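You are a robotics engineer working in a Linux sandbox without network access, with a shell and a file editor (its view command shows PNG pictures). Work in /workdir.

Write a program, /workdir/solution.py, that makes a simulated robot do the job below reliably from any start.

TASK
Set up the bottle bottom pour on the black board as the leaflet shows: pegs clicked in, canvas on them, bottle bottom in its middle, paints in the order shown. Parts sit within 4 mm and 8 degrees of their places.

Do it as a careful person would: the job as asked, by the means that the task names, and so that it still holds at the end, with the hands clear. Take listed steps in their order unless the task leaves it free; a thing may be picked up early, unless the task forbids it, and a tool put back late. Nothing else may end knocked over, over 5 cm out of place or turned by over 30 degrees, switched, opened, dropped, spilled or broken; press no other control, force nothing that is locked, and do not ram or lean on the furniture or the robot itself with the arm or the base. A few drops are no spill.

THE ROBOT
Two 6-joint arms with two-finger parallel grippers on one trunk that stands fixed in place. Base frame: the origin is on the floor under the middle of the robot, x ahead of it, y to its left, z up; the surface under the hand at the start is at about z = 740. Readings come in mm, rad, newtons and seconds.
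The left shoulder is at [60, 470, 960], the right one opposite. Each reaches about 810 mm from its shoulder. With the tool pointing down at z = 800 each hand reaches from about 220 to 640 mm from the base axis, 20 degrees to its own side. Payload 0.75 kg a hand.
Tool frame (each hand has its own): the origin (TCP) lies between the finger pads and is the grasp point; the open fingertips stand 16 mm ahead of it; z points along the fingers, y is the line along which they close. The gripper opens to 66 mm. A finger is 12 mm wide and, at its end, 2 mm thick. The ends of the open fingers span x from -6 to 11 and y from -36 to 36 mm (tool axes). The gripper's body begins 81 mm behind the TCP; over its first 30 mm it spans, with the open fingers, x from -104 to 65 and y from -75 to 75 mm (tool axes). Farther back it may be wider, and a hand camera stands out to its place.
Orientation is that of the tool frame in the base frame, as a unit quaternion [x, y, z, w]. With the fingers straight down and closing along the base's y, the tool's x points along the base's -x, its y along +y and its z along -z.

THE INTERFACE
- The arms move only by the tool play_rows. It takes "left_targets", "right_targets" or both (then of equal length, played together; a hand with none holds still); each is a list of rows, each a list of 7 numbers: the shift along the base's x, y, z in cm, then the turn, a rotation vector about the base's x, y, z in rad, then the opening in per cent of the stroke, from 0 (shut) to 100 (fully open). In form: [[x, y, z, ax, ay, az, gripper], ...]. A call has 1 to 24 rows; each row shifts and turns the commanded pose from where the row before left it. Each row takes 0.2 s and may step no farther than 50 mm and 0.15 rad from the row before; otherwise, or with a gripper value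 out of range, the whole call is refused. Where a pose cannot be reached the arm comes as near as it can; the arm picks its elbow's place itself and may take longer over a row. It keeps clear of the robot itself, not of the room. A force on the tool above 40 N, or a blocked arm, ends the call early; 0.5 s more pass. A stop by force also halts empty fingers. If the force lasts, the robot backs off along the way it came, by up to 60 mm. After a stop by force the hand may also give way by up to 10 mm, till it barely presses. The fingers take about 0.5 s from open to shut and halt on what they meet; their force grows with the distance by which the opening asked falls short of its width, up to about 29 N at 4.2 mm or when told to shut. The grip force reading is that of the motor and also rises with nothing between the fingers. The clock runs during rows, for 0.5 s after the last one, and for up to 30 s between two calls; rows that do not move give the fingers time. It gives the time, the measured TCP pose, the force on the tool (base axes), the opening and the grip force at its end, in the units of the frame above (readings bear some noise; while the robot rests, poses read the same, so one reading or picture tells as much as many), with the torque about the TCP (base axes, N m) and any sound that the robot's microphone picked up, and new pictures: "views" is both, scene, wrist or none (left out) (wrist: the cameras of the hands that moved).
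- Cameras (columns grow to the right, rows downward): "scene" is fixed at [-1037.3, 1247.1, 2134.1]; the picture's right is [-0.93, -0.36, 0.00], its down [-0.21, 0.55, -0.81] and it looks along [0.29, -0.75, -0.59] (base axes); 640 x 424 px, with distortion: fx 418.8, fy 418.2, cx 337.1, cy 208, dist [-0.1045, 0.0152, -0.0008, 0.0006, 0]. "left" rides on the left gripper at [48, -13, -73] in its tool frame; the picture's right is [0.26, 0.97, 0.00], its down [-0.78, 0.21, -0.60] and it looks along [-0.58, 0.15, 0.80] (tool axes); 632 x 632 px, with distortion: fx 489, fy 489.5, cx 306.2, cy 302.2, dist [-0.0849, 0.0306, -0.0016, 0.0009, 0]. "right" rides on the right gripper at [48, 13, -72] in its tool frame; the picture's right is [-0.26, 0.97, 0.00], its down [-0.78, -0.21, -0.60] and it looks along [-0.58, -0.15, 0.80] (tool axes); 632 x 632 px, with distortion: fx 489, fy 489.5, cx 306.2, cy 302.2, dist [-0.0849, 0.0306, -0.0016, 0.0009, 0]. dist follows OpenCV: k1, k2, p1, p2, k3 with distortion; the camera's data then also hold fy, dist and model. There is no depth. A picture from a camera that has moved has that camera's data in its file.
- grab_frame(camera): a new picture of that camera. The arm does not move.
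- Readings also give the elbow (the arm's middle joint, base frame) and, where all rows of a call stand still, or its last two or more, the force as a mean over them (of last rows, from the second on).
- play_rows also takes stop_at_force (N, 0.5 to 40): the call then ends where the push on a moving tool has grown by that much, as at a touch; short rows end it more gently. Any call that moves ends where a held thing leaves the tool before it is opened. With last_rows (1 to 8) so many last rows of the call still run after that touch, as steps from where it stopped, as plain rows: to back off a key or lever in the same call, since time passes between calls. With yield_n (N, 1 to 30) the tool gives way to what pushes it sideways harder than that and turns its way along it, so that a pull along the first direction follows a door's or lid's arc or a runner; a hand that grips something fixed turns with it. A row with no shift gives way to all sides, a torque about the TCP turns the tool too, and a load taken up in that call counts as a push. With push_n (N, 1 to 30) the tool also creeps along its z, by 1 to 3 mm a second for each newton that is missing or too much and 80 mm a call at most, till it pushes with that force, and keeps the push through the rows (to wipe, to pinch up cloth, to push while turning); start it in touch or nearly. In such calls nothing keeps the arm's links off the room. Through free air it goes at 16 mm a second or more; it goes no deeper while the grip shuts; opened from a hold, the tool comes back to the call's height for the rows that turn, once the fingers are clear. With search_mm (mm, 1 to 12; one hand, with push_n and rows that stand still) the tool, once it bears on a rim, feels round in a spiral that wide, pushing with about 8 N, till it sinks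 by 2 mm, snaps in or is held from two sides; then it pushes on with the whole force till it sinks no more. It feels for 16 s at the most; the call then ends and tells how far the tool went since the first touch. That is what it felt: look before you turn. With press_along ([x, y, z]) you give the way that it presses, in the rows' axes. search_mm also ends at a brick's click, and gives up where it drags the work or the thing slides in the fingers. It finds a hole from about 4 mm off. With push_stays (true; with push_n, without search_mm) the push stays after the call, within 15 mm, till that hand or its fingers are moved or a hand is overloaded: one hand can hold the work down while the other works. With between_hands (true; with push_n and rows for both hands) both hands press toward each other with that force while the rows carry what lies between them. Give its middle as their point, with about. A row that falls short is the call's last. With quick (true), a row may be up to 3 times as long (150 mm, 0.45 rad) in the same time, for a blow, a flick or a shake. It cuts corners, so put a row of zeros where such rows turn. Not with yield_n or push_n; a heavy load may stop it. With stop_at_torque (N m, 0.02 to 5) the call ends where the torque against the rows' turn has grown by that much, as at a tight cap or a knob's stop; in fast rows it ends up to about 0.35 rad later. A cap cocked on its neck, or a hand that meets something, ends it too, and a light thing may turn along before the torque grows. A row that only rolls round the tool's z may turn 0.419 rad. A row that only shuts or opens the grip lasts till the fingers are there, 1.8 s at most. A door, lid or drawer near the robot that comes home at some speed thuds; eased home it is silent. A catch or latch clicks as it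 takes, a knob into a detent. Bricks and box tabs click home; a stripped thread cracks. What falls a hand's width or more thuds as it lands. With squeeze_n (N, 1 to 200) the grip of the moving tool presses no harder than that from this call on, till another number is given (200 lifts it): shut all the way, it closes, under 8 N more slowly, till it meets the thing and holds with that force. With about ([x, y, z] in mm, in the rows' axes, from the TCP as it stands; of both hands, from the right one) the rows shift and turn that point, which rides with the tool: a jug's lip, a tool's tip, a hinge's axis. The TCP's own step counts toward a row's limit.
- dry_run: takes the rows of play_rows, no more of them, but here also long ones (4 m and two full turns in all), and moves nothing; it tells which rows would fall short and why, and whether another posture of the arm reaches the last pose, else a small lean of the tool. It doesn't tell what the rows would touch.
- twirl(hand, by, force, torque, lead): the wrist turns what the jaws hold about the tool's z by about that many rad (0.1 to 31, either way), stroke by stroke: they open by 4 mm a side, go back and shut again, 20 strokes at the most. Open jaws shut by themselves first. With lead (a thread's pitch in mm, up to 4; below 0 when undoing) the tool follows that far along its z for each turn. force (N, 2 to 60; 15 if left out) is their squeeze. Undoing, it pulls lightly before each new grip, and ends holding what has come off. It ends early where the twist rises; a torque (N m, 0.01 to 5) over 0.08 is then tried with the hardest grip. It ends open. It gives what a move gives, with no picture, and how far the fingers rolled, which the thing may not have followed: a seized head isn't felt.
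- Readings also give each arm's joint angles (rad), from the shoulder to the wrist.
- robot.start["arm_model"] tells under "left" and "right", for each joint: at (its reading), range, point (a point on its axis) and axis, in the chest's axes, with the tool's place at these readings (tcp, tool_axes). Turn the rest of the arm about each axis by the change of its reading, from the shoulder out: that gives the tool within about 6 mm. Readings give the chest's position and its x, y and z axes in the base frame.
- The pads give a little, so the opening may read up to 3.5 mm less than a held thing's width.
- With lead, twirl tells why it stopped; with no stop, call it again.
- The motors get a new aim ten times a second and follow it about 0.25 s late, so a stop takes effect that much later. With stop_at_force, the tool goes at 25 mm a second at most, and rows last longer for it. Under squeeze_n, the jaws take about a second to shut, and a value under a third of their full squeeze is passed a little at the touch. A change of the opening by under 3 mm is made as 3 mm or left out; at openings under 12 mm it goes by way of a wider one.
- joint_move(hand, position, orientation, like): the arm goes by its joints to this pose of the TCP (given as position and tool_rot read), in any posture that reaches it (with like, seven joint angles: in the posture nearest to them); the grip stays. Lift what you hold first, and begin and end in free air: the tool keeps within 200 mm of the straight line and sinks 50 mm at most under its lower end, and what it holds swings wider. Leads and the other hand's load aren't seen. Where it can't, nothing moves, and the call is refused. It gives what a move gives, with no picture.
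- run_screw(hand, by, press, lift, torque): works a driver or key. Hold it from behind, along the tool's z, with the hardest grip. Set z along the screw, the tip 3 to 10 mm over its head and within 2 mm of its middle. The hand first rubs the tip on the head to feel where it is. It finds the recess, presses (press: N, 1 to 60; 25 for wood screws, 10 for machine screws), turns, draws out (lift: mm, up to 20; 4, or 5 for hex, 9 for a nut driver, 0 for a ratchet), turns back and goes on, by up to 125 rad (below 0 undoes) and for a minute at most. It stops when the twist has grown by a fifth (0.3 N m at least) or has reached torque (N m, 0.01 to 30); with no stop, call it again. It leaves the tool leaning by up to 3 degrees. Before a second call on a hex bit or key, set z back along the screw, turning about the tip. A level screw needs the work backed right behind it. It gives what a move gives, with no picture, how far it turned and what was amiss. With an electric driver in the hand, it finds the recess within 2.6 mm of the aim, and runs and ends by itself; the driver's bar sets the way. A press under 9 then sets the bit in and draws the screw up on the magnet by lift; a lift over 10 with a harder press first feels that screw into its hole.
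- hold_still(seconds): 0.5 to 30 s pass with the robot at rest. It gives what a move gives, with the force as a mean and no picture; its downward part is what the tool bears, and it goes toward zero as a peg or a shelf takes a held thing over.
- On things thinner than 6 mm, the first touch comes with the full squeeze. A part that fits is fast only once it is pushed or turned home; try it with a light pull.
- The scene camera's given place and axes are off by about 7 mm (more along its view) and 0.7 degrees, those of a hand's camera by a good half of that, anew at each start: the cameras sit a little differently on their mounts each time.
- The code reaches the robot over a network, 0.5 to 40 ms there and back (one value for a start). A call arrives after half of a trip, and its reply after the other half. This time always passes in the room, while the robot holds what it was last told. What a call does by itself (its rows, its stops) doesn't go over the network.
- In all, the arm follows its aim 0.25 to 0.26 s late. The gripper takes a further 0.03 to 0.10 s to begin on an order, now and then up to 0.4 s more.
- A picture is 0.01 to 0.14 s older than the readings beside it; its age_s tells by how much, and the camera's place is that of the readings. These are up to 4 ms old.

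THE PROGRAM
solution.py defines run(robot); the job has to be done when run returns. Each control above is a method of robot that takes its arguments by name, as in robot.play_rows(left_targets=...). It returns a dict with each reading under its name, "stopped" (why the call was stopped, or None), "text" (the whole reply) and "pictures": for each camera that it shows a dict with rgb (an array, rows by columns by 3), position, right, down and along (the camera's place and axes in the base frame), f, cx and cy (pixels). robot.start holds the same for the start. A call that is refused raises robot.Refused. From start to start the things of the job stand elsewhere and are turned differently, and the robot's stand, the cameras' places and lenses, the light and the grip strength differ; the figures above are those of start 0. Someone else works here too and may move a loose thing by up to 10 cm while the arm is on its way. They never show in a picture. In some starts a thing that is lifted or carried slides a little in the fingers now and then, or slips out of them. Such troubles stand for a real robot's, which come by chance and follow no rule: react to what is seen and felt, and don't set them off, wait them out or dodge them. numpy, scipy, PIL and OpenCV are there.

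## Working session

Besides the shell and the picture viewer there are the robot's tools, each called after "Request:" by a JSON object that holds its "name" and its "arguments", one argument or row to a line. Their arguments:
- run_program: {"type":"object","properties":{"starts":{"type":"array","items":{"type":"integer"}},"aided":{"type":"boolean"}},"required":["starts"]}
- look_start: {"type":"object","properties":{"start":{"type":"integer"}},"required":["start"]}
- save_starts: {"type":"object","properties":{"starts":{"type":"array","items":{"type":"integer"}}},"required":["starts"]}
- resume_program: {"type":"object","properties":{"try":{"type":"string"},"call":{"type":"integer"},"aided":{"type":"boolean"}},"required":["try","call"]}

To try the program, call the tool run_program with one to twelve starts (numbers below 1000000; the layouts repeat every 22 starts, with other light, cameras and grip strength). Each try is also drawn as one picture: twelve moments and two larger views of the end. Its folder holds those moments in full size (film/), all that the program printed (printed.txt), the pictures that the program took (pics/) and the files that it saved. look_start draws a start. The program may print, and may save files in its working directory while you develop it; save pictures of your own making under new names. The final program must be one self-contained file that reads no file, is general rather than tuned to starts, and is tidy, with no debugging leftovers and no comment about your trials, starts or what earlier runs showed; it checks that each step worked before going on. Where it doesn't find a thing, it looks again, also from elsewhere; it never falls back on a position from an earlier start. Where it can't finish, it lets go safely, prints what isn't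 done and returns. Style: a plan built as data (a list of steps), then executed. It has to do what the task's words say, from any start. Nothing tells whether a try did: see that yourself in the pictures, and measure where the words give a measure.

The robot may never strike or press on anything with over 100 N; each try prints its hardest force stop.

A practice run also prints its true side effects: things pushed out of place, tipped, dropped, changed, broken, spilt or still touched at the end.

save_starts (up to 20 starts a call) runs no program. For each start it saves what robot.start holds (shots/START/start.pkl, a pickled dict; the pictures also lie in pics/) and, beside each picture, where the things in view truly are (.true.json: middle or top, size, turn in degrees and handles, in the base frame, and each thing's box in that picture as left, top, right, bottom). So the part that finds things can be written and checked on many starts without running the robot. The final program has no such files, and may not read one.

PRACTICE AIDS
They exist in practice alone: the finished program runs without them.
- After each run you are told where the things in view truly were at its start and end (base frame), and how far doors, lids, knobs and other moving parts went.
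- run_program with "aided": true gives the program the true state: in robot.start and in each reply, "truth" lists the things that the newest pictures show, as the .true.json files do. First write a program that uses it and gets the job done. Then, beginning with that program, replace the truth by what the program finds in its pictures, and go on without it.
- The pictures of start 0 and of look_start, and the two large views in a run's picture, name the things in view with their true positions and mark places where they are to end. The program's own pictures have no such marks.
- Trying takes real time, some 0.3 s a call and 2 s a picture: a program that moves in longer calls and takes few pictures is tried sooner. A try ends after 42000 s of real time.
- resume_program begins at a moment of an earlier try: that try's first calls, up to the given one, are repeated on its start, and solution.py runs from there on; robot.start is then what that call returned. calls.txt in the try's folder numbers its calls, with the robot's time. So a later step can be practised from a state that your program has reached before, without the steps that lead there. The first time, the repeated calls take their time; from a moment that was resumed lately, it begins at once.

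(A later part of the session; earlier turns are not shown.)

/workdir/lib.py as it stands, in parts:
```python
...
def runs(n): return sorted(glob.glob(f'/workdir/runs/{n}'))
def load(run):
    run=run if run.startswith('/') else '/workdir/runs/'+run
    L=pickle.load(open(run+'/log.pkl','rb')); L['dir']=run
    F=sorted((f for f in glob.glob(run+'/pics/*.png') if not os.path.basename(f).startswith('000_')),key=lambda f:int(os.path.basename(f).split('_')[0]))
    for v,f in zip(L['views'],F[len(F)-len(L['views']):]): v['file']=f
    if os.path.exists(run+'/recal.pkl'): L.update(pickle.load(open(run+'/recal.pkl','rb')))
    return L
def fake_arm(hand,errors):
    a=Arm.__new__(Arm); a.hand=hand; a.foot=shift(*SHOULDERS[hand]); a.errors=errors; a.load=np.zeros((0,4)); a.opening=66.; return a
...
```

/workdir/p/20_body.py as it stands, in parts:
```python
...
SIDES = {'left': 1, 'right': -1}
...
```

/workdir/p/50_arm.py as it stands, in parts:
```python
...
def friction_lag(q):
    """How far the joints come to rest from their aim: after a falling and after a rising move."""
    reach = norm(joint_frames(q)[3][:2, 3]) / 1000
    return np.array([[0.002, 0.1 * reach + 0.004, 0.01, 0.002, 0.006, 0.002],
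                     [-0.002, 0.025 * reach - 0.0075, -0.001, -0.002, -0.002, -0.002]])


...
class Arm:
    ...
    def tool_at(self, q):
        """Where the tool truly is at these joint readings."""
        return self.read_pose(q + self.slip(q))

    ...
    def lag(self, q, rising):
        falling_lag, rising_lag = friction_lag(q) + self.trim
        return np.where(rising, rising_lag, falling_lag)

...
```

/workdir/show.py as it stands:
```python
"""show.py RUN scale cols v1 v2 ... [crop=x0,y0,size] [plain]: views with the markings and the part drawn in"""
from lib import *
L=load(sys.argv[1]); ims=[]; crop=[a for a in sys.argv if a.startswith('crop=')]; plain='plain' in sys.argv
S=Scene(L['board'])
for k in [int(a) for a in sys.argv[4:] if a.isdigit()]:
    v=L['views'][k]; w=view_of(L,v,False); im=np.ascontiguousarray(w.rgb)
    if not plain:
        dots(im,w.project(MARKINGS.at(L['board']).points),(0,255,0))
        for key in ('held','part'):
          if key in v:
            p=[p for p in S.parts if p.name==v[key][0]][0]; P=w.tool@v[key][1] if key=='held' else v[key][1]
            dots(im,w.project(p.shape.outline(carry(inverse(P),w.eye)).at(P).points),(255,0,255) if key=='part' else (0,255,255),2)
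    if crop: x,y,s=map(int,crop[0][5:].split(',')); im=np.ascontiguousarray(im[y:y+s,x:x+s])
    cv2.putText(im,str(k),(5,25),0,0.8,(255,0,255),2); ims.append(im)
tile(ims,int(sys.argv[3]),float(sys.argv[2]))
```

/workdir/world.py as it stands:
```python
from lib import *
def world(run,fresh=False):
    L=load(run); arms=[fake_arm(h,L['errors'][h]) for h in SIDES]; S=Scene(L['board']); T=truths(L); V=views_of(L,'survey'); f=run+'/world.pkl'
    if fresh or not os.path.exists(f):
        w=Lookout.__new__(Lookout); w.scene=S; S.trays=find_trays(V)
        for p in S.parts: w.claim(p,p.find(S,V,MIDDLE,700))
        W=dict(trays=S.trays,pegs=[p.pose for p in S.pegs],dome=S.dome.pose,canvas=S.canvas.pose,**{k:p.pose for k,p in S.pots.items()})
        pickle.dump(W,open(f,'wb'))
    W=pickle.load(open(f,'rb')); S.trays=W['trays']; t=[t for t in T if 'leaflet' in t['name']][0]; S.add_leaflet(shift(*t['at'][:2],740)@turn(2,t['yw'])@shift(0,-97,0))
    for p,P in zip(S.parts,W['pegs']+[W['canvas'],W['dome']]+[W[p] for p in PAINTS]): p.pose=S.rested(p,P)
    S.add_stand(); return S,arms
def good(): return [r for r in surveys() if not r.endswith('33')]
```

View /workdir/v/b.png

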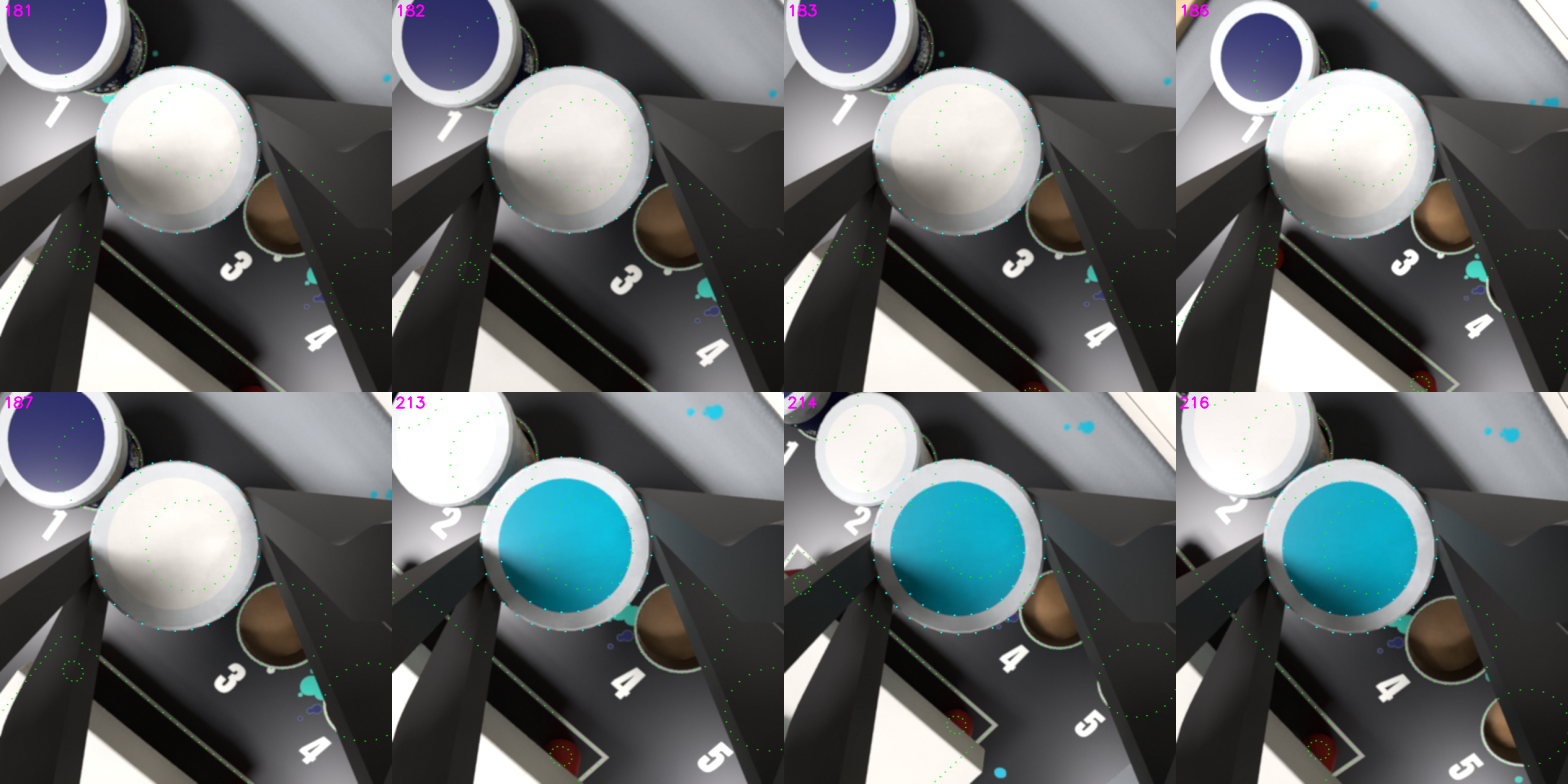

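View /workdir/v/a.png

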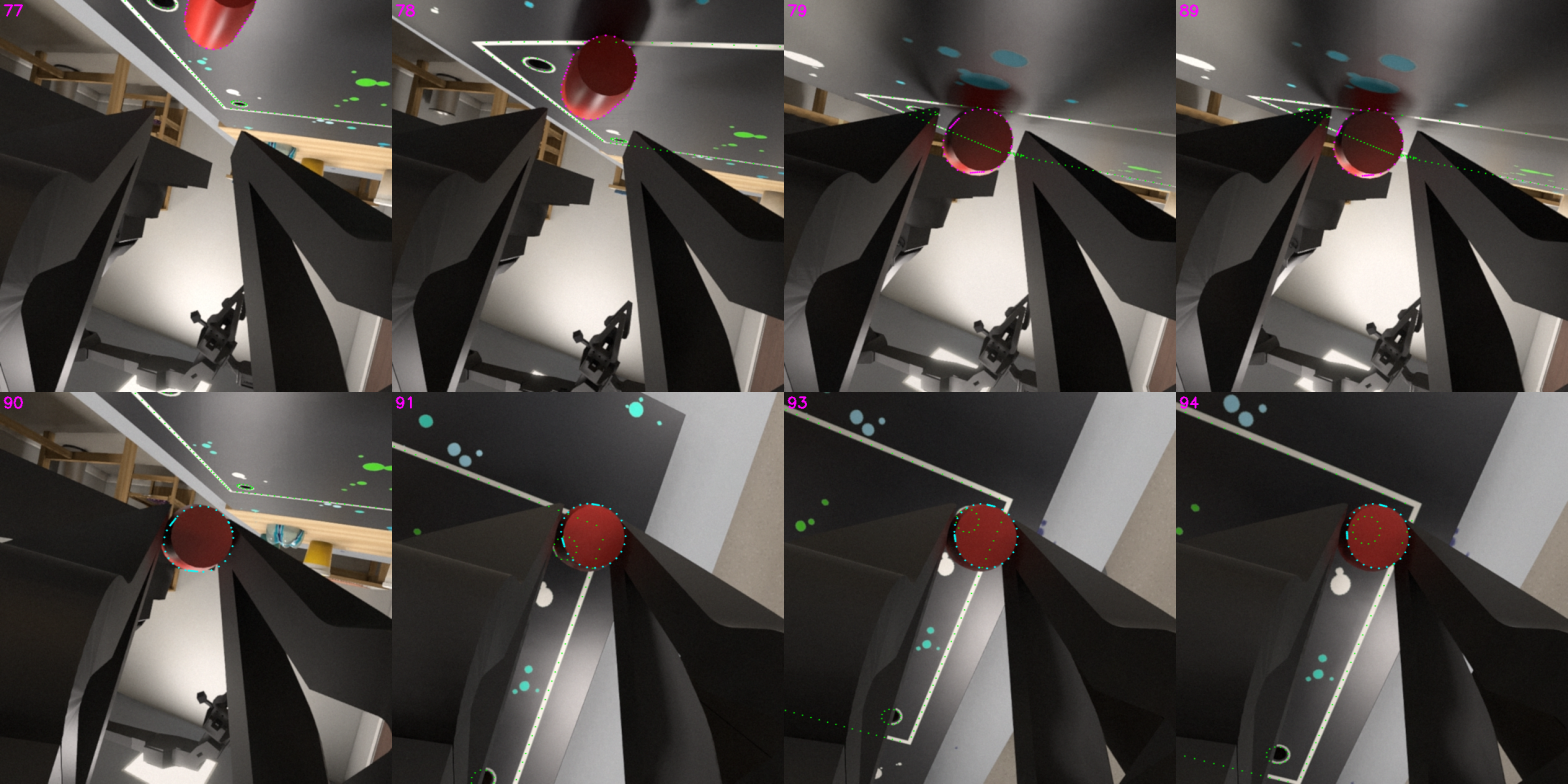

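```bash
cd /workdir && sed -n 1,75p runs/032_start48/dev.txt | cut -c1-160; python show.py 032_start48 0.62 4 77 78 79 80 81 82 83 85
```

```text
peg 1 [374.1 290.8 757.8] 88.0
peg 2 [289.9 255.5 757.9] 91.0
peg 3 [422.8 237.3 757.9] 88.0
peg 4 [371.  244.  757.8] 89.0
canvas [485.8 336.2 787.2] 0.0
bottle bottom [ 327.6 -283.5  761.1] 0.0
navy paint [ 651.9 -421.1  760.8] 83.0
white paint [ 477.8 -305.2  774.7] 1.0
green paint [ 653.  -324.3  760.8] 82.0
turquoise paint [ 260.5 -396.9  761.1] 84.0
yellow paint [ 456.4 -398.5  774.6] 0.0
== checkpoint ready call 295
 plan peg 1 left g35 tilt 2 cost 1.8 -> left g35 tilt 0 cost 0.5 [324.   0. 770.]
  v61 confirm  [-0.2 0.1 -0.3 | -0.5 -0.1 1.5] 48/48
  v62 confirm  [0.1 0.1 -0.1 | -2.4 -0.6 1.4] 47/48
  v63 confirm  [-0.1 -0.4 -0.7 | -4.9 -1.0 3.9] 32/43
  #311 shut gap 34.2
  v64 in hand [-0.5 0.7 0.1 | -0.2 0.0 -1.1] 28/32 (slid 33/34) gap 34.2
  v65 in hand [-0.2 0.2 0.5 | -0.4 0.0 -0.5] 30/32 (slid 33/34) gap 34.2
  v66 in hand [-0.2 -0.0 0.3 | -0.5 0.0 -0.4] 31/32 (slid 33/34) gap 34.2
  v67 confirm  [-3.6 1.6 0.1 | -0.0 -0.0 -2.9] 93/93
 plan peg 1 right g19 tilt 27 cost 1.2 -> right g19 tilt 65 cost 0.9 GOAL
  v69 confirm  [0.3 -0.2 -0.2 | -0.1 -1.3 -0.3] 47/47
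  v70 confirm  [0.1 0.2 -0.3 | -0.0 -0.3 -0.1] 45/45
  v71 confirm  [-0.1 -0.4 -0.4 | 0.0 0.2 0.2] 45/45
  #358 shut gap 17.4
  v72 in hand [0.0 0.2 0.2 | -0.1 -0.0 0.1] 29/29 (slid 29/29) gap 17.4
#362 REFUSED joint_move it found no way there; nothing moved
  v73 in hand [-0.5 -0.0 1.0 | 0.1 0.2 -0.3] 29/29 (slid 29/29) gap 17.1
  v74 in hand [-0.2 -0.1 0.5 | -0.0 0.1 0.0] 29/29 (slid 29/29) gap 17.1
  #374 press 8 [-0.   0.2  4.2] F[-6. -5. 19.]
   #375 None heard: snap
  #375 press 15 [-0.3  0.  -0.3] F[-2. -1. 21.]
  v75 confirm  [0.9 0.1 0.4 | -0.7 0.3 0.0] 54/57
miss [1. 0.]
== checkpoint peg 1 call 389
 plan peg 2 left g19 tilt 33 cost 4.5 -> left g19 tilt 58 cost 0.4 GOAL
  v77 confirm  [-0.1 0.0 -0.6 | -0.0 -1.1 0.5] 42/43
  v78 confirm  [-0.6 -0.1 -0.7 | 0.1 2.5 0.4] 41/45
  #409 approach err [0.3 0.0 4.9 | 0.3 0.2 0.6]
  v79 confirm  [-0.7 -0.1 -1.4 | -0.0 1.3 -0.7] 35/40
  #411 shut gap 17.4
  v80 in hand [0.9 0.1 0.7 | 0.7 0.2 1.1] 21/22 (slid 22/22) gap 17.4
  v81 in hand [0.1 -0.2 0.2 | 0.6 0.2 0.9] 23/23 (slid 24/24) gap 17.4
  #420 approach err [-1.8 3.2 3.9 | 1.0 0.7 0.4]
!! something is in the way of the left hand
  v82 in hand [-0.1 -0.0 0.1 | 0.3 0.1 0.4] 23/23 (slid 25/25) gap 17.4
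 plan peg 2 held -> left g19 tilt 58 cost 0.4 GOAL
  v83 in hand [0.0 -0.0 0.0 | 0.0 -0.1 0.1] 20/22 (slid 25/30) gap 17.4
  #427 approach err [-0.4 1.0 8.5 | 0.7 0.2 0.4]
!! something is in the way of the left hand
  v84 in hand [-0.0 0.0 0.0 | -0.1 -0.0 -0.1] 19/22 (slid 24/28) gap 17.4
 plan peg 2 held -> left g19 tilt 58 cost 0.4 GOAL
  v85 in hand [-0.0 -0.1 0.1 | 0.1 -0.0 0.2] 20/23 (slid 24/27) gap 17.4
  v86 in hand [-0.0 0.0 -0.0 | -0.0 -0.1 -0.0] 21/22 (slid 25/28) gap 17.4
  #442 press 8 [ 0.5 -0.1  2.3] F[-10.   8.  19.]
  #443 press 15 [ 0.8 -0.2  1.6] F[-8.  5. 22.]
  #444 press 22 [ 0.6 -0.4 -0.5] F[-4.  3. 30.]
   #445 None heard: snap
  #445 press 29 [ 0.8 -0.4 -0.9] F[ 8. -4. 37.]
  v87 confirm  [0.6 -0.1 1.4 | -0.3 3.8 -0.0] 75/78
miss [1.6 0.1]
== checkpoint peg 2 call 457
 plan peg 3 left g19 tilt 26 cost 2.1 -> left g19 tilt 15 cost 0.5 [324.   0. 771.]
  v89 confirm  [0.2 0.4 -0.4 | -1.3 -1.5 -0.3] 34/34
  v90 confirm  [0.0 -0.3 -0.3 | 0.6 0.7 1.2] 35/37
  v91 confirm  [0.1 0.5 0.1 | 0.2 0.3 0.1] 45/46
  #472 shut gap 17.4
  v92 in hand [0.6 0.1 -0.1 | 0.1 0.0 -0.3] 28/29 (slid 27/29) gap 17.4
  v93 in hand [0.0 0.1 0.1 | -0.0 -0.3 0.1] 29/29 (slid 29/29) gap 17.4
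  v94 in hand [-0.0 0.1 -0.0 | 0.0 -0.1 -0.2] 29/29 (slid 28/29) gap 17.4
  v95 confirm FAIL [-1.5 -5.7 -0.9 | 0.0 -1.1 -0.4] 88/89
!! the peg 3 is not where it was thought to be
  v98 located [322.5  -5.1 770.5] lean 90
 plan peg 3 right g19 tilt 27 cost 1.2 -> right g19 tilt 65 cost 0.8 GOAL
```

View /workdir/v/a.png

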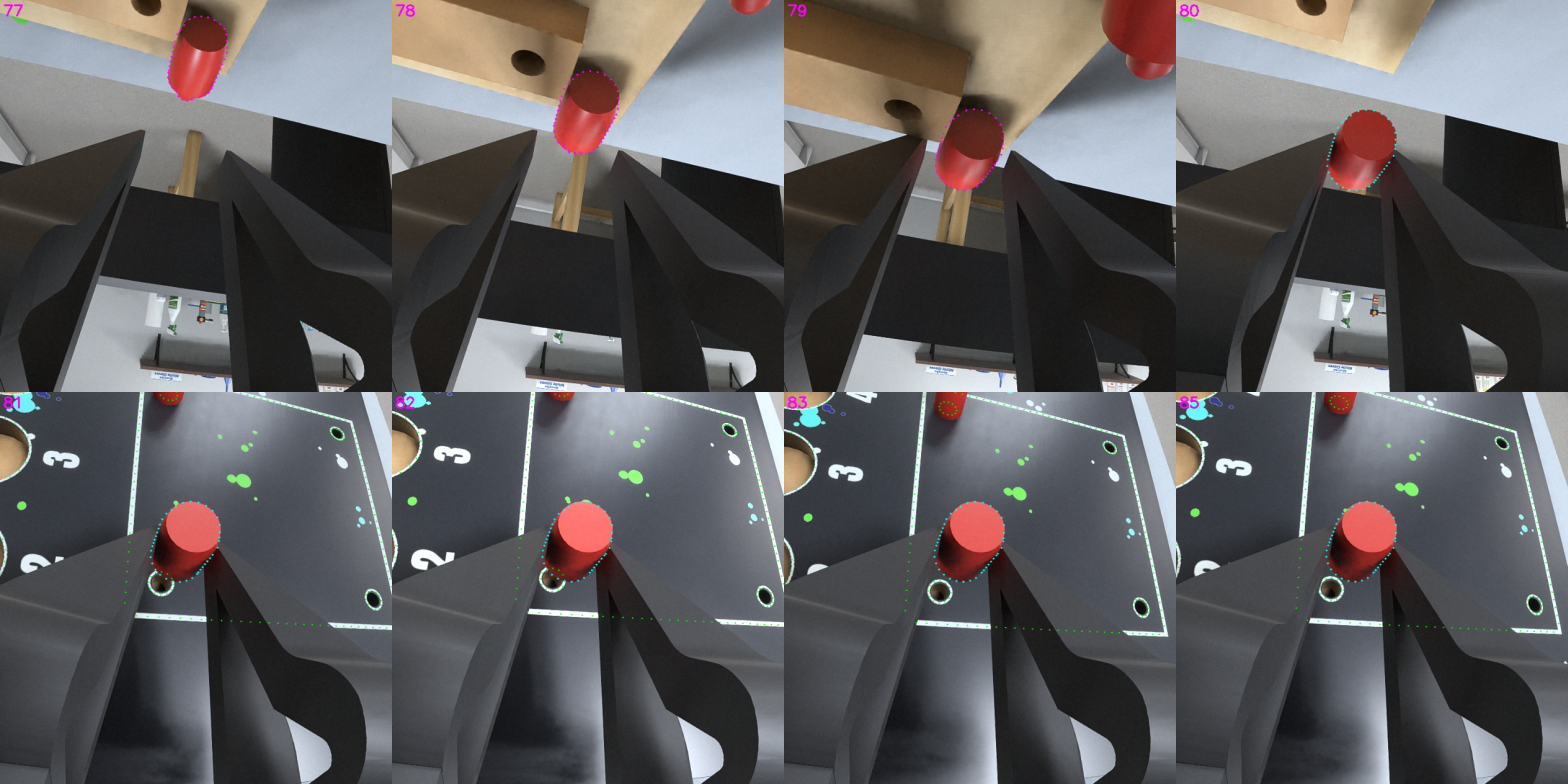

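```bash
cd /workdir && cat > t4.py <<'E'
from lib import *
L=load(sys.argv[1]); a,b=int(sys.argv[2]),int(sys.argv[3])
np.set_printoptions(precision=3, suppress=True, linewidth=200)
for m in L['moves']:
    if a<=m['n']<=b:
        A=fake_arm(m['hand'],L['errors'][m['hand']])
        print(m['n'],m['kind'],'rows',0 if m['aims'] is None else len(m['aims']),'q',m['q'],'q-aim',m['q']-m['aim'],'dq',m['q']-m['q0'],'F',np.round(m['F']),A.tool_at(m['q'])[:3,3].round(1))
E
python t4.py 032_start48 414 440
```

```text
414 swing rows 6 q [-0.554  0.545  1.722 -0.509  1.215  1.833] q-aim [-0.004  0.002  0.013  0.01   0.001  0.004] dq [ 0.012  0.021 -0.114 -0.226 -0.084 -0.972] F [-10.   6.   4.] [340.  189.3 827. ]
415 swing rows 6 q [-0.538  0.538  1.602 -0.742  1.146  0.859] q-aim [-0.003  0.046  0.009  0.01   0.007  0.003] dq [ 0.017 -0.007 -0.12  -0.233 -0.069 -0.974] F [ 2. -1. -6.] [388.6 132.1 872.5]
416 swing rows 6 q [-0.523  0.714  1.485 -0.978  1.07  -0.112] q-aim [-0.003  0.005  0.009  0.007  0.005  0.004] dq [ 0.014  0.176 -0.117 -0.236 -0.076 -0.971] F [-7.  4.  4.] [426.1  92.5 841.1]
417 swing rows 6 q [-0.508  0.871  1.371 -1.209  0.991 -1.082] q-aim [-0.002  0.005  0.011  0.009  0.002  0.007] dq [ 0.016  0.157 -0.114 -0.232 -0.078 -0.969] F [-8.  5.  5.] [468.7  65.6 812.4]
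418 play rows 0 q [-0.508  0.871  1.371 -1.211  0.99  -1.083] q-aim [-0.002  0.005  0.011  0.008  0.001  0.006] dq [-0.     0.    -0.    -0.001 -0.001 -0.001] F [-8.  4.  5.] [469.   65.4 812.5]
420 play rows 3 q [-0.506  0.907  1.362 -1.216  0.99  -1.085] q-aim [-0.001  0.009  0.01   0.006  0.001  0.004] dq [ 0.002  0.036 -0.009 -0.005  0.    -0.002] F [-12.   6.   6.] [467.2  66.9 795.7]
421 play rows 4 q [-0.507  0.87   1.372 -1.204  0.99  -1.088] q-aim [ 0.003  0.052 -0.003  0.005  0.     0.001] dq [-0.001 -0.037  0.01   0.012 -0.    -0.003] F [11. -8. -9.] [468.7  66.6 811.7]
423 swing rows 6 q [-0.508  0.858  1.363 -1.201  1.007 -1.123] q-aim [ 0.003  0.049  0.018 -0.002 -0.01   0.008] dq [-0.001 -0.012 -0.009  0.003  0.017 -0.035] F [ 0.  1. -7.] [469.   64.3 821.8]
424 play rows 0 q [-0.508  0.857  1.362 -1.199  1.008 -1.123] q-aim [ 0.003  0.048  0.017 -0.001 -0.009  0.007] dq [-0.    -0.001 -0.001  0.002  0.001 -0.001] F [ 0.  0. -7.] [469.   64.3 822.4]
426 play rows 3 q [-0.509  0.881  1.362 -1.208  1.012 -1.1  ] q-aim [ 0.002  0.003  0.014  0.002 -0.005  0.002] dq [-0.001  0.024 -0.    -0.009  0.004  0.023] F [-5.  4.  6.] [465.4  64.5 810.9]
427 play rows 3 q [-0.508  0.903  1.352 -1.209  0.995 -1.1  ] q-aim [-0.003  0.008  0.011  0.008  0.003  0.002] dq [ 0.001  0.022 -0.01  -0.001 -0.017  0.   ] F [-12.   7.   6.] [468.4  65.  800.4]
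428 play rows 5 q [-0.508  0.853  1.371 -1.201  1.009 -1.117] q-aim [-0.002  0.048  0.004  0.    -0.001  0.004] dq [ 0.001 -0.05   0.018  0.008  0.014 -0.018] F [ 5. -4. -6.] [467.4  65.1 823. ]
430 swing rows 6 q [-0.507  0.868  1.352 -1.195  1.017 -1.128] q-aim [-0.002  0.007  0.007  0.006 -0.001 -0.001] dq [ 0.001  0.015 -0.018  0.006  0.007 -0.01 ] F [-13.   6.   5.] [468.8  64.4 819.4]
431 play rows 0 q [-0.507  0.87   1.352 -1.195  1.016 -1.127] q-aim [-0.002  0.009  0.006  0.006 -0.001 -0.001] dq [ 0.     0.002 -0.001 -0.    -0.     0.001] F [-13.   6.   4.] [468.8  64.5 818.6]
433 play rows 3 q [-0.506  0.892  1.349 -1.206  1.006 -1.104] q-aim [-0.001  0.004  0.013  0.005  0.004  0.001] dq [ 0.001  0.022 -0.003 -0.01  -0.01   0.024] F [-8.  5.  5.] [469.6  65.1 807.7]
434 play rows 3 q [-0.504  0.916  1.336 -1.21   1.004 -1.097] q-aim [ 0.001  0.008  0.006  0.012  0.001 -0.009] dq [ 0.001  0.024 -0.012 -0.004 -0.002  0.007] F [-14.   7.   5.] [470.8  65.3 798.1]
435 play rows 3 q [-0.506  0.933  1.335 -1.23   1.002 -1.069] q-aim [ 0.003  0.006  0.004  0.004 -0.001 -0.001] dq [-0.002  0.017 -0.002 -0.02  -0.002  0.028] F [2. 1. 4.] [469.7  63.8 791.6]
437 play rows 2 q [-0.506  0.938  1.338 -1.232  1.002 -1.068] q-aim [ 0.002  0.008 -0.001  0.002 -0.    -0.   ] dq [-0.001  0.005  0.003 -0.002  0.     0.001] F [ 1. -0.  3.] [468.   64.1 788.4]
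438 play rows 2 q [-0.507  0.937  1.338 -1.23   1.002 -1.072] q-aim [ 0.002  0.054 -0.     0.005 -0.001 -0.004] dq [-0.001 -0.001  0.001  0.002 -0.    -0.004] F [ 6. -2. -7.] [467.7  64.1 788.5]
439 play rows 2 q [-0.503  0.936  1.33  -1.225  1.005 -1.074] q-aim [-0.     0.054  0.004  0.01   0.002 -0.006] dq [ 0.004 -0.001 -0.008  0.005  0.003 -0.002] F [-1. -0. -6.] [470.6  64.9 790.9]
440 play rows 2 q [-0.505  0.933  1.338 -1.234  0.997 -1.069] q-aim [ 0.004  0.052  0.001  0.004  0.003 -0.   ] dq [-0.001 -0.003  0.008 -0.009 -0.008  0.006] F [15. -7. -8.] [470.3  64.4 790.6]
```

```bash
cd /workdir && cat > t5.py <<'E'
from lib import *
np.set_printoptions(precision=1, suppress=True, linewidth=200)
for r in runs('032_*'):
  L=load(r)
  for hand in SIDES:
    M=[m for m in L['moves'] if m['hand']==hand]
    for kind in ('swing','glide'):
        R=[]
        for k,m in enumerate(M):
            if kind=='swing':
                if m['kind']!='swing' or k+1>=len(M) or M[k+1]['kind']!='play' or (M[k+1]['aims'] is not None and len(M[k+1]['aims'])): continue
                q=M[k+1]['q']
            else:
                if m['kind']!='play' or m['aims'] is None or len(m['aims'])<3: continue
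                q=m['q']
            d=q-m['q0']; lag=friction_lag(q); res=(q-m['aim'])-np.where(d>0,lag[1],lag[0])
            R.append((np.where(abs(d)>(0.03 if kind=='swing' else 0.008),np.sign(d),0),res*1000))
        s,res=map(np.array,zip(*R))
        o=''
        for sg in (-1,1):
            X_=np.where(s==sg,res,np.nan); o+=' %+d med %s mad %s'%(sg,np.nanmedian(X_,0),1.48*np.nanmedian(abs(X_-np.nanmedian(X_,0)),0))
        print(r[-2:],hand[0],kind,len(R),o)
E
python t5.py 2>/dev/null
```

```text
45 l swing 281  -1 med [ 1.  -8.5  1.   3.3 -2.4  2.1] mad [1.1 2.8 2.6 4.1 3.  3.2] +1 med [-0.9  2.2  0.  -0.4 -0.8 -1.1] mad [1.3 1.6 1.8 4.1 2.9 3.3]
45 l glide 45  -1 med [ nan -6.9 -5.  -2.2 -3.5 -1.3] mad [nan 2.1 1.9 5.6 2.4 5.2] +1 med [ nan  1.4  1.5 -0.3  3.8 -0.5] mad [nan 2.4 2.8 5.2 2.3 6.6]
45 r swing 212  -1 med [ 0.4 -4.1  2.5 -1.1 -2.1 -0.7] mad [1.8 2.3 1.8 5.2 2.9 5.2] +1 med [-0.8  1.5 -0.3 -3.5  0.  -0.8] mad [1.4 1.4 2.  4.5 3.  4.1]
```

```bash
cd /workdir && sed -i 's/        s,res=map/        if not R: continue\n        s,res=map/' t5.py && python t5.py 2>/dev/null
```

```text
45 l swing 281  -1 med [ 1.  -8.5  1.   3.3 -2.4  2.1] mad [1.1 2.8 2.6 4.1 3.  3.2] +1 med [-0.9  2.2  0.  -0.4 -0.8 -1.1] mad [1.3 1.6 1.8 4.1 2.9 3.3]
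45 l glide 45  -1 med [ nan -6.9 -5.  -2.2 -3.5 -1.3] mad [nan 2.1 1.9 5.6 2.4 5.2] +1 med [ nan  1.4  1.5 -0.3  3.8 -0.5] mad [nan 2.4 2.8 5.2 2.3 6.6]
45 r swing 212  -1 med [ 0.4 -4.1  2.5 -1.1 -2.1 -0.7] mad [1.8 2.3 1.8 5.2 2.9 5.2] +1 med [-0.8  1.5 -0.3 -3.5  0.  -0.8] mad [1.4 1.4 2.  4.5 3.  4.1]
46 l swing 281  -1 med [ 0.7 -5.   2.9  1.7 -1.5  0.9] mad [1.1 2.1 2.6 3.9 2.6 3.3] +1 med [-0.6  0.7 -1.8 -1.  -1.  -0.5] mad [1.6 1.8 1.5 3.8 2.1 3. ]
46 l glide 45  -1 med [ nan -3.8  2.9  5.6 -2.4  1.7] mad [nan 2.6 3.9 5.6 4.2 4.7] +1 med [ 0.4 -0.1  1.6 -1.2 -0.3 -2.5] mad [0.  3.  2.9 6.4 1.7 3.6]
46 r swing 215  -1 med [ 1.  -2.7  3.5  0.1 -1.7  0.6] mad [1.6 2.  2.1 4.7 2.7 4.1] +1 med [-1.   1.2 -1.2  0.4 -0.   0.2] mad [1.3 1.3 1.6 5.2 2.1 4.8]
47 l swing 69  -1 med [ 0.  -5.7  1.4  3.7 -2.9  1.8] mad [1.2 2.6 4.1 5.  2.2 2.4] +1 med [-0.2  1.9  0.  -0.1  0.9 -0.5] mad [1.  1.6 1.5 3.6 3.9 2.4]
47 l glide 146  -1 med [ 0.6 -6.4 -0.2  4.  -2.3  0. ] mad [1.4 4.8 5.4 5.6 3.8 5.2] +1 med [-1.4  1.3  1.1  3.5 -0.9 -0.8] mad [3.8 2.9 7.3 2.5 3.6 4.4]
47 r swing 94  -1 med [ 0.7 -5.6  1.3  0.   0.3  1.3] mad [1.1 3.  2.2 3.6 2.6 3.2] +1 med [-0.7  2.3 -0.2 -0.8 -0.  -1.2] mad [0.9 2.  1.3 4.  2.9 3.3]
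47 r glide 185  -1 med [ 0.  -5.6 -0.7 -1.6 -1.1  1.1] mad [3.9 3.  5.8 4.2 5.1 5.1] +1 med [-0.4  2.1  4.2 -0.9  0.8  2.7] mad [2.4 3.1 6.  4.2 3.2 7.6]
48 l swing 71  -1 med [ 0.2 -2.3  1.3  0.5 -0.4  1.7] mad [1.5 3.1 2.4 4.3 3.1 5. ] +1 med [-0.5  1.  -0.1  1.9 -1.4 -1.7] mad [1.3 1.3 1.2 3.8 3.1 3.8]
48 l glide 96  -1 med [ 1.6 -2.7 -0.1  0.4 -1.   2.6] mad [0.7 3.6 4.  5.1 4.9 4.8] +1 med [-0.3  0.1  2.2  2.  -1.5  0.6] mad [1.  3.1 3.6 5.2 3.6 5.1]
48 r swing 84  -1 med [ 0.4 -3.   1.9  0.6 -0.6  0.2] mad [1.6 4.7 2.7 5.  3.5 2.8] +1 med [-0.4  1.5 -1.2 -1.   0.6 -3.2] mad [1.4 2.  2.6 5.3 3.2 4.1]
48 r glide 149  -1 med [ 3.2 -3.4  1.  -1.5 -1.9  0. ] mad [0.  3.7 6.  2.1 5.7 4.8] +1 med [ nan  0.5  1.4  1.4 -0.9  2.3] mad [nan 3.  4.9 4.  4.5 3.4]
```

```bash
cd /workdir && python - <<'E'
from lib import *
L=load('032_start48')
for name,k,r,n,tag in L['log']:
    if name=='grab_frame': print(list(r.keys())); print(r['text'][:600]); break
for name,k,r,n,tag in L['log']:
    if 'snap' in r['text']: print(list(r.keys())); print(r['text'][:900]); break
E
cat runs/032_start45/printed.txt | tail -3; cat t3.py
```

```text
['stopped', 'text', 'taken', 'truth']
taken
['stopped', 'text', 'time', 'left_position', 'left_tool_rot', 'left_force', 'left_mean force', 'left_wrist_torque', 'left_finger_gap', 'left_grip_force', 'left_joint angles', 'left_elbow', 'right_position', 'right_tool_rot', 'right_force', 'right_mean force', 'right_wrist_torque', 'right_finger_gap', 'right_grip_force', 'right_joint angles', 'right_elbow', "right joints allow a turn about the tool's z of", 'chest position', 'chest axes', 'heard', 'truth']
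time: 429.7
left_position: [329.3, 471.2, 1011.1]
left_tool_rot: [0.026, 0.986, 0.014, 0.161]
left_force: [3.1, 0.4, 0.2]
left_mean force: [2.44, -0.19, -0.47]
left_wrist_torque: [-0.01, -0.02, 0.04]
left_finger_gap: 66.0
left_grip_force: 0.0
left_joint angles: [0.012, -0.494, 0.0, 2.239, -0.026, 1.073, -0.033]
left_elbow: [-29.8, 471.1, 1252.1]
right_position: [439.6, -75.8, 771.1]
right_tool_rot: [-0.553, 0.651, 0.328, 0.404]
right_force: [-2.0, -0.7, 20.7]
right_mean force: [-2.63, -0.63, 22.07]
right_wrist_torque: [0.19, -0.14, 0.14]
right_finger_gap: 17.1
right_grip_force: 29.0
right_joint angles: [0.565, 0.817, 0.0, 1.798, -1.147, -0.792, 0.52]
right_elbow: [279.1, -331.1, 1122.1]
right joints allow a turn about the tool's z of: [2.443, -3.491]
chest position: [-0.3, 0.2, 959.9]
chest axes: [[1.0, 0.0, 0.0002], [0.0, 1.0, -0.0001], [-0.0002, 0.0001, 1.0]]
heard: snap
Giving up: the peg 3 cannot be set in place.
Not in place: peg 3, peg 4, canvas, bottle bottom, navy paint, white paint, turquoise paint, green paint, yellow paint.
from world import *
def one(run):
    S,arms=world(run); o=run[-2:]+' '; t0=time.time()
    goals=[S.board@shift(*h)@shift(z=6.5) for h in HOLES]+[S.board@shift(*SQUARE_MIDDLE)@shift(z=32.5),S.board@shift(*SQUARE_MIDDLE)@shift(z=53.5)]+[S.board@shift(*s)@shift(z=13) for s in SOCKETS]
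    order=S.pegs+[S.canvas,S.dome]+[S.pots[p] for p in('navy','white','turquoise','green','yellow')]
    for p,g in zip(order,goals):
        o+='|'+p.name[0]
        for k in range(4):
            try: a,b=plan_move(S,arms,p,g)
            except Trouble as e: o+=' '+str(e)[:16]; break
            o+=' %s%d:%.0f,%.0f'%(a.arm.hand[0].upper(),p.grips.index(a.grips),a.cost,b.cost); p.pose=b.pose
            if norm(b.pose[:3,3]-g[:3,3])<1: break
        p.pose=g
    return o+' %.0fs'%(time.time()-t0)
for o in pmap(one,good()): print(o)
```

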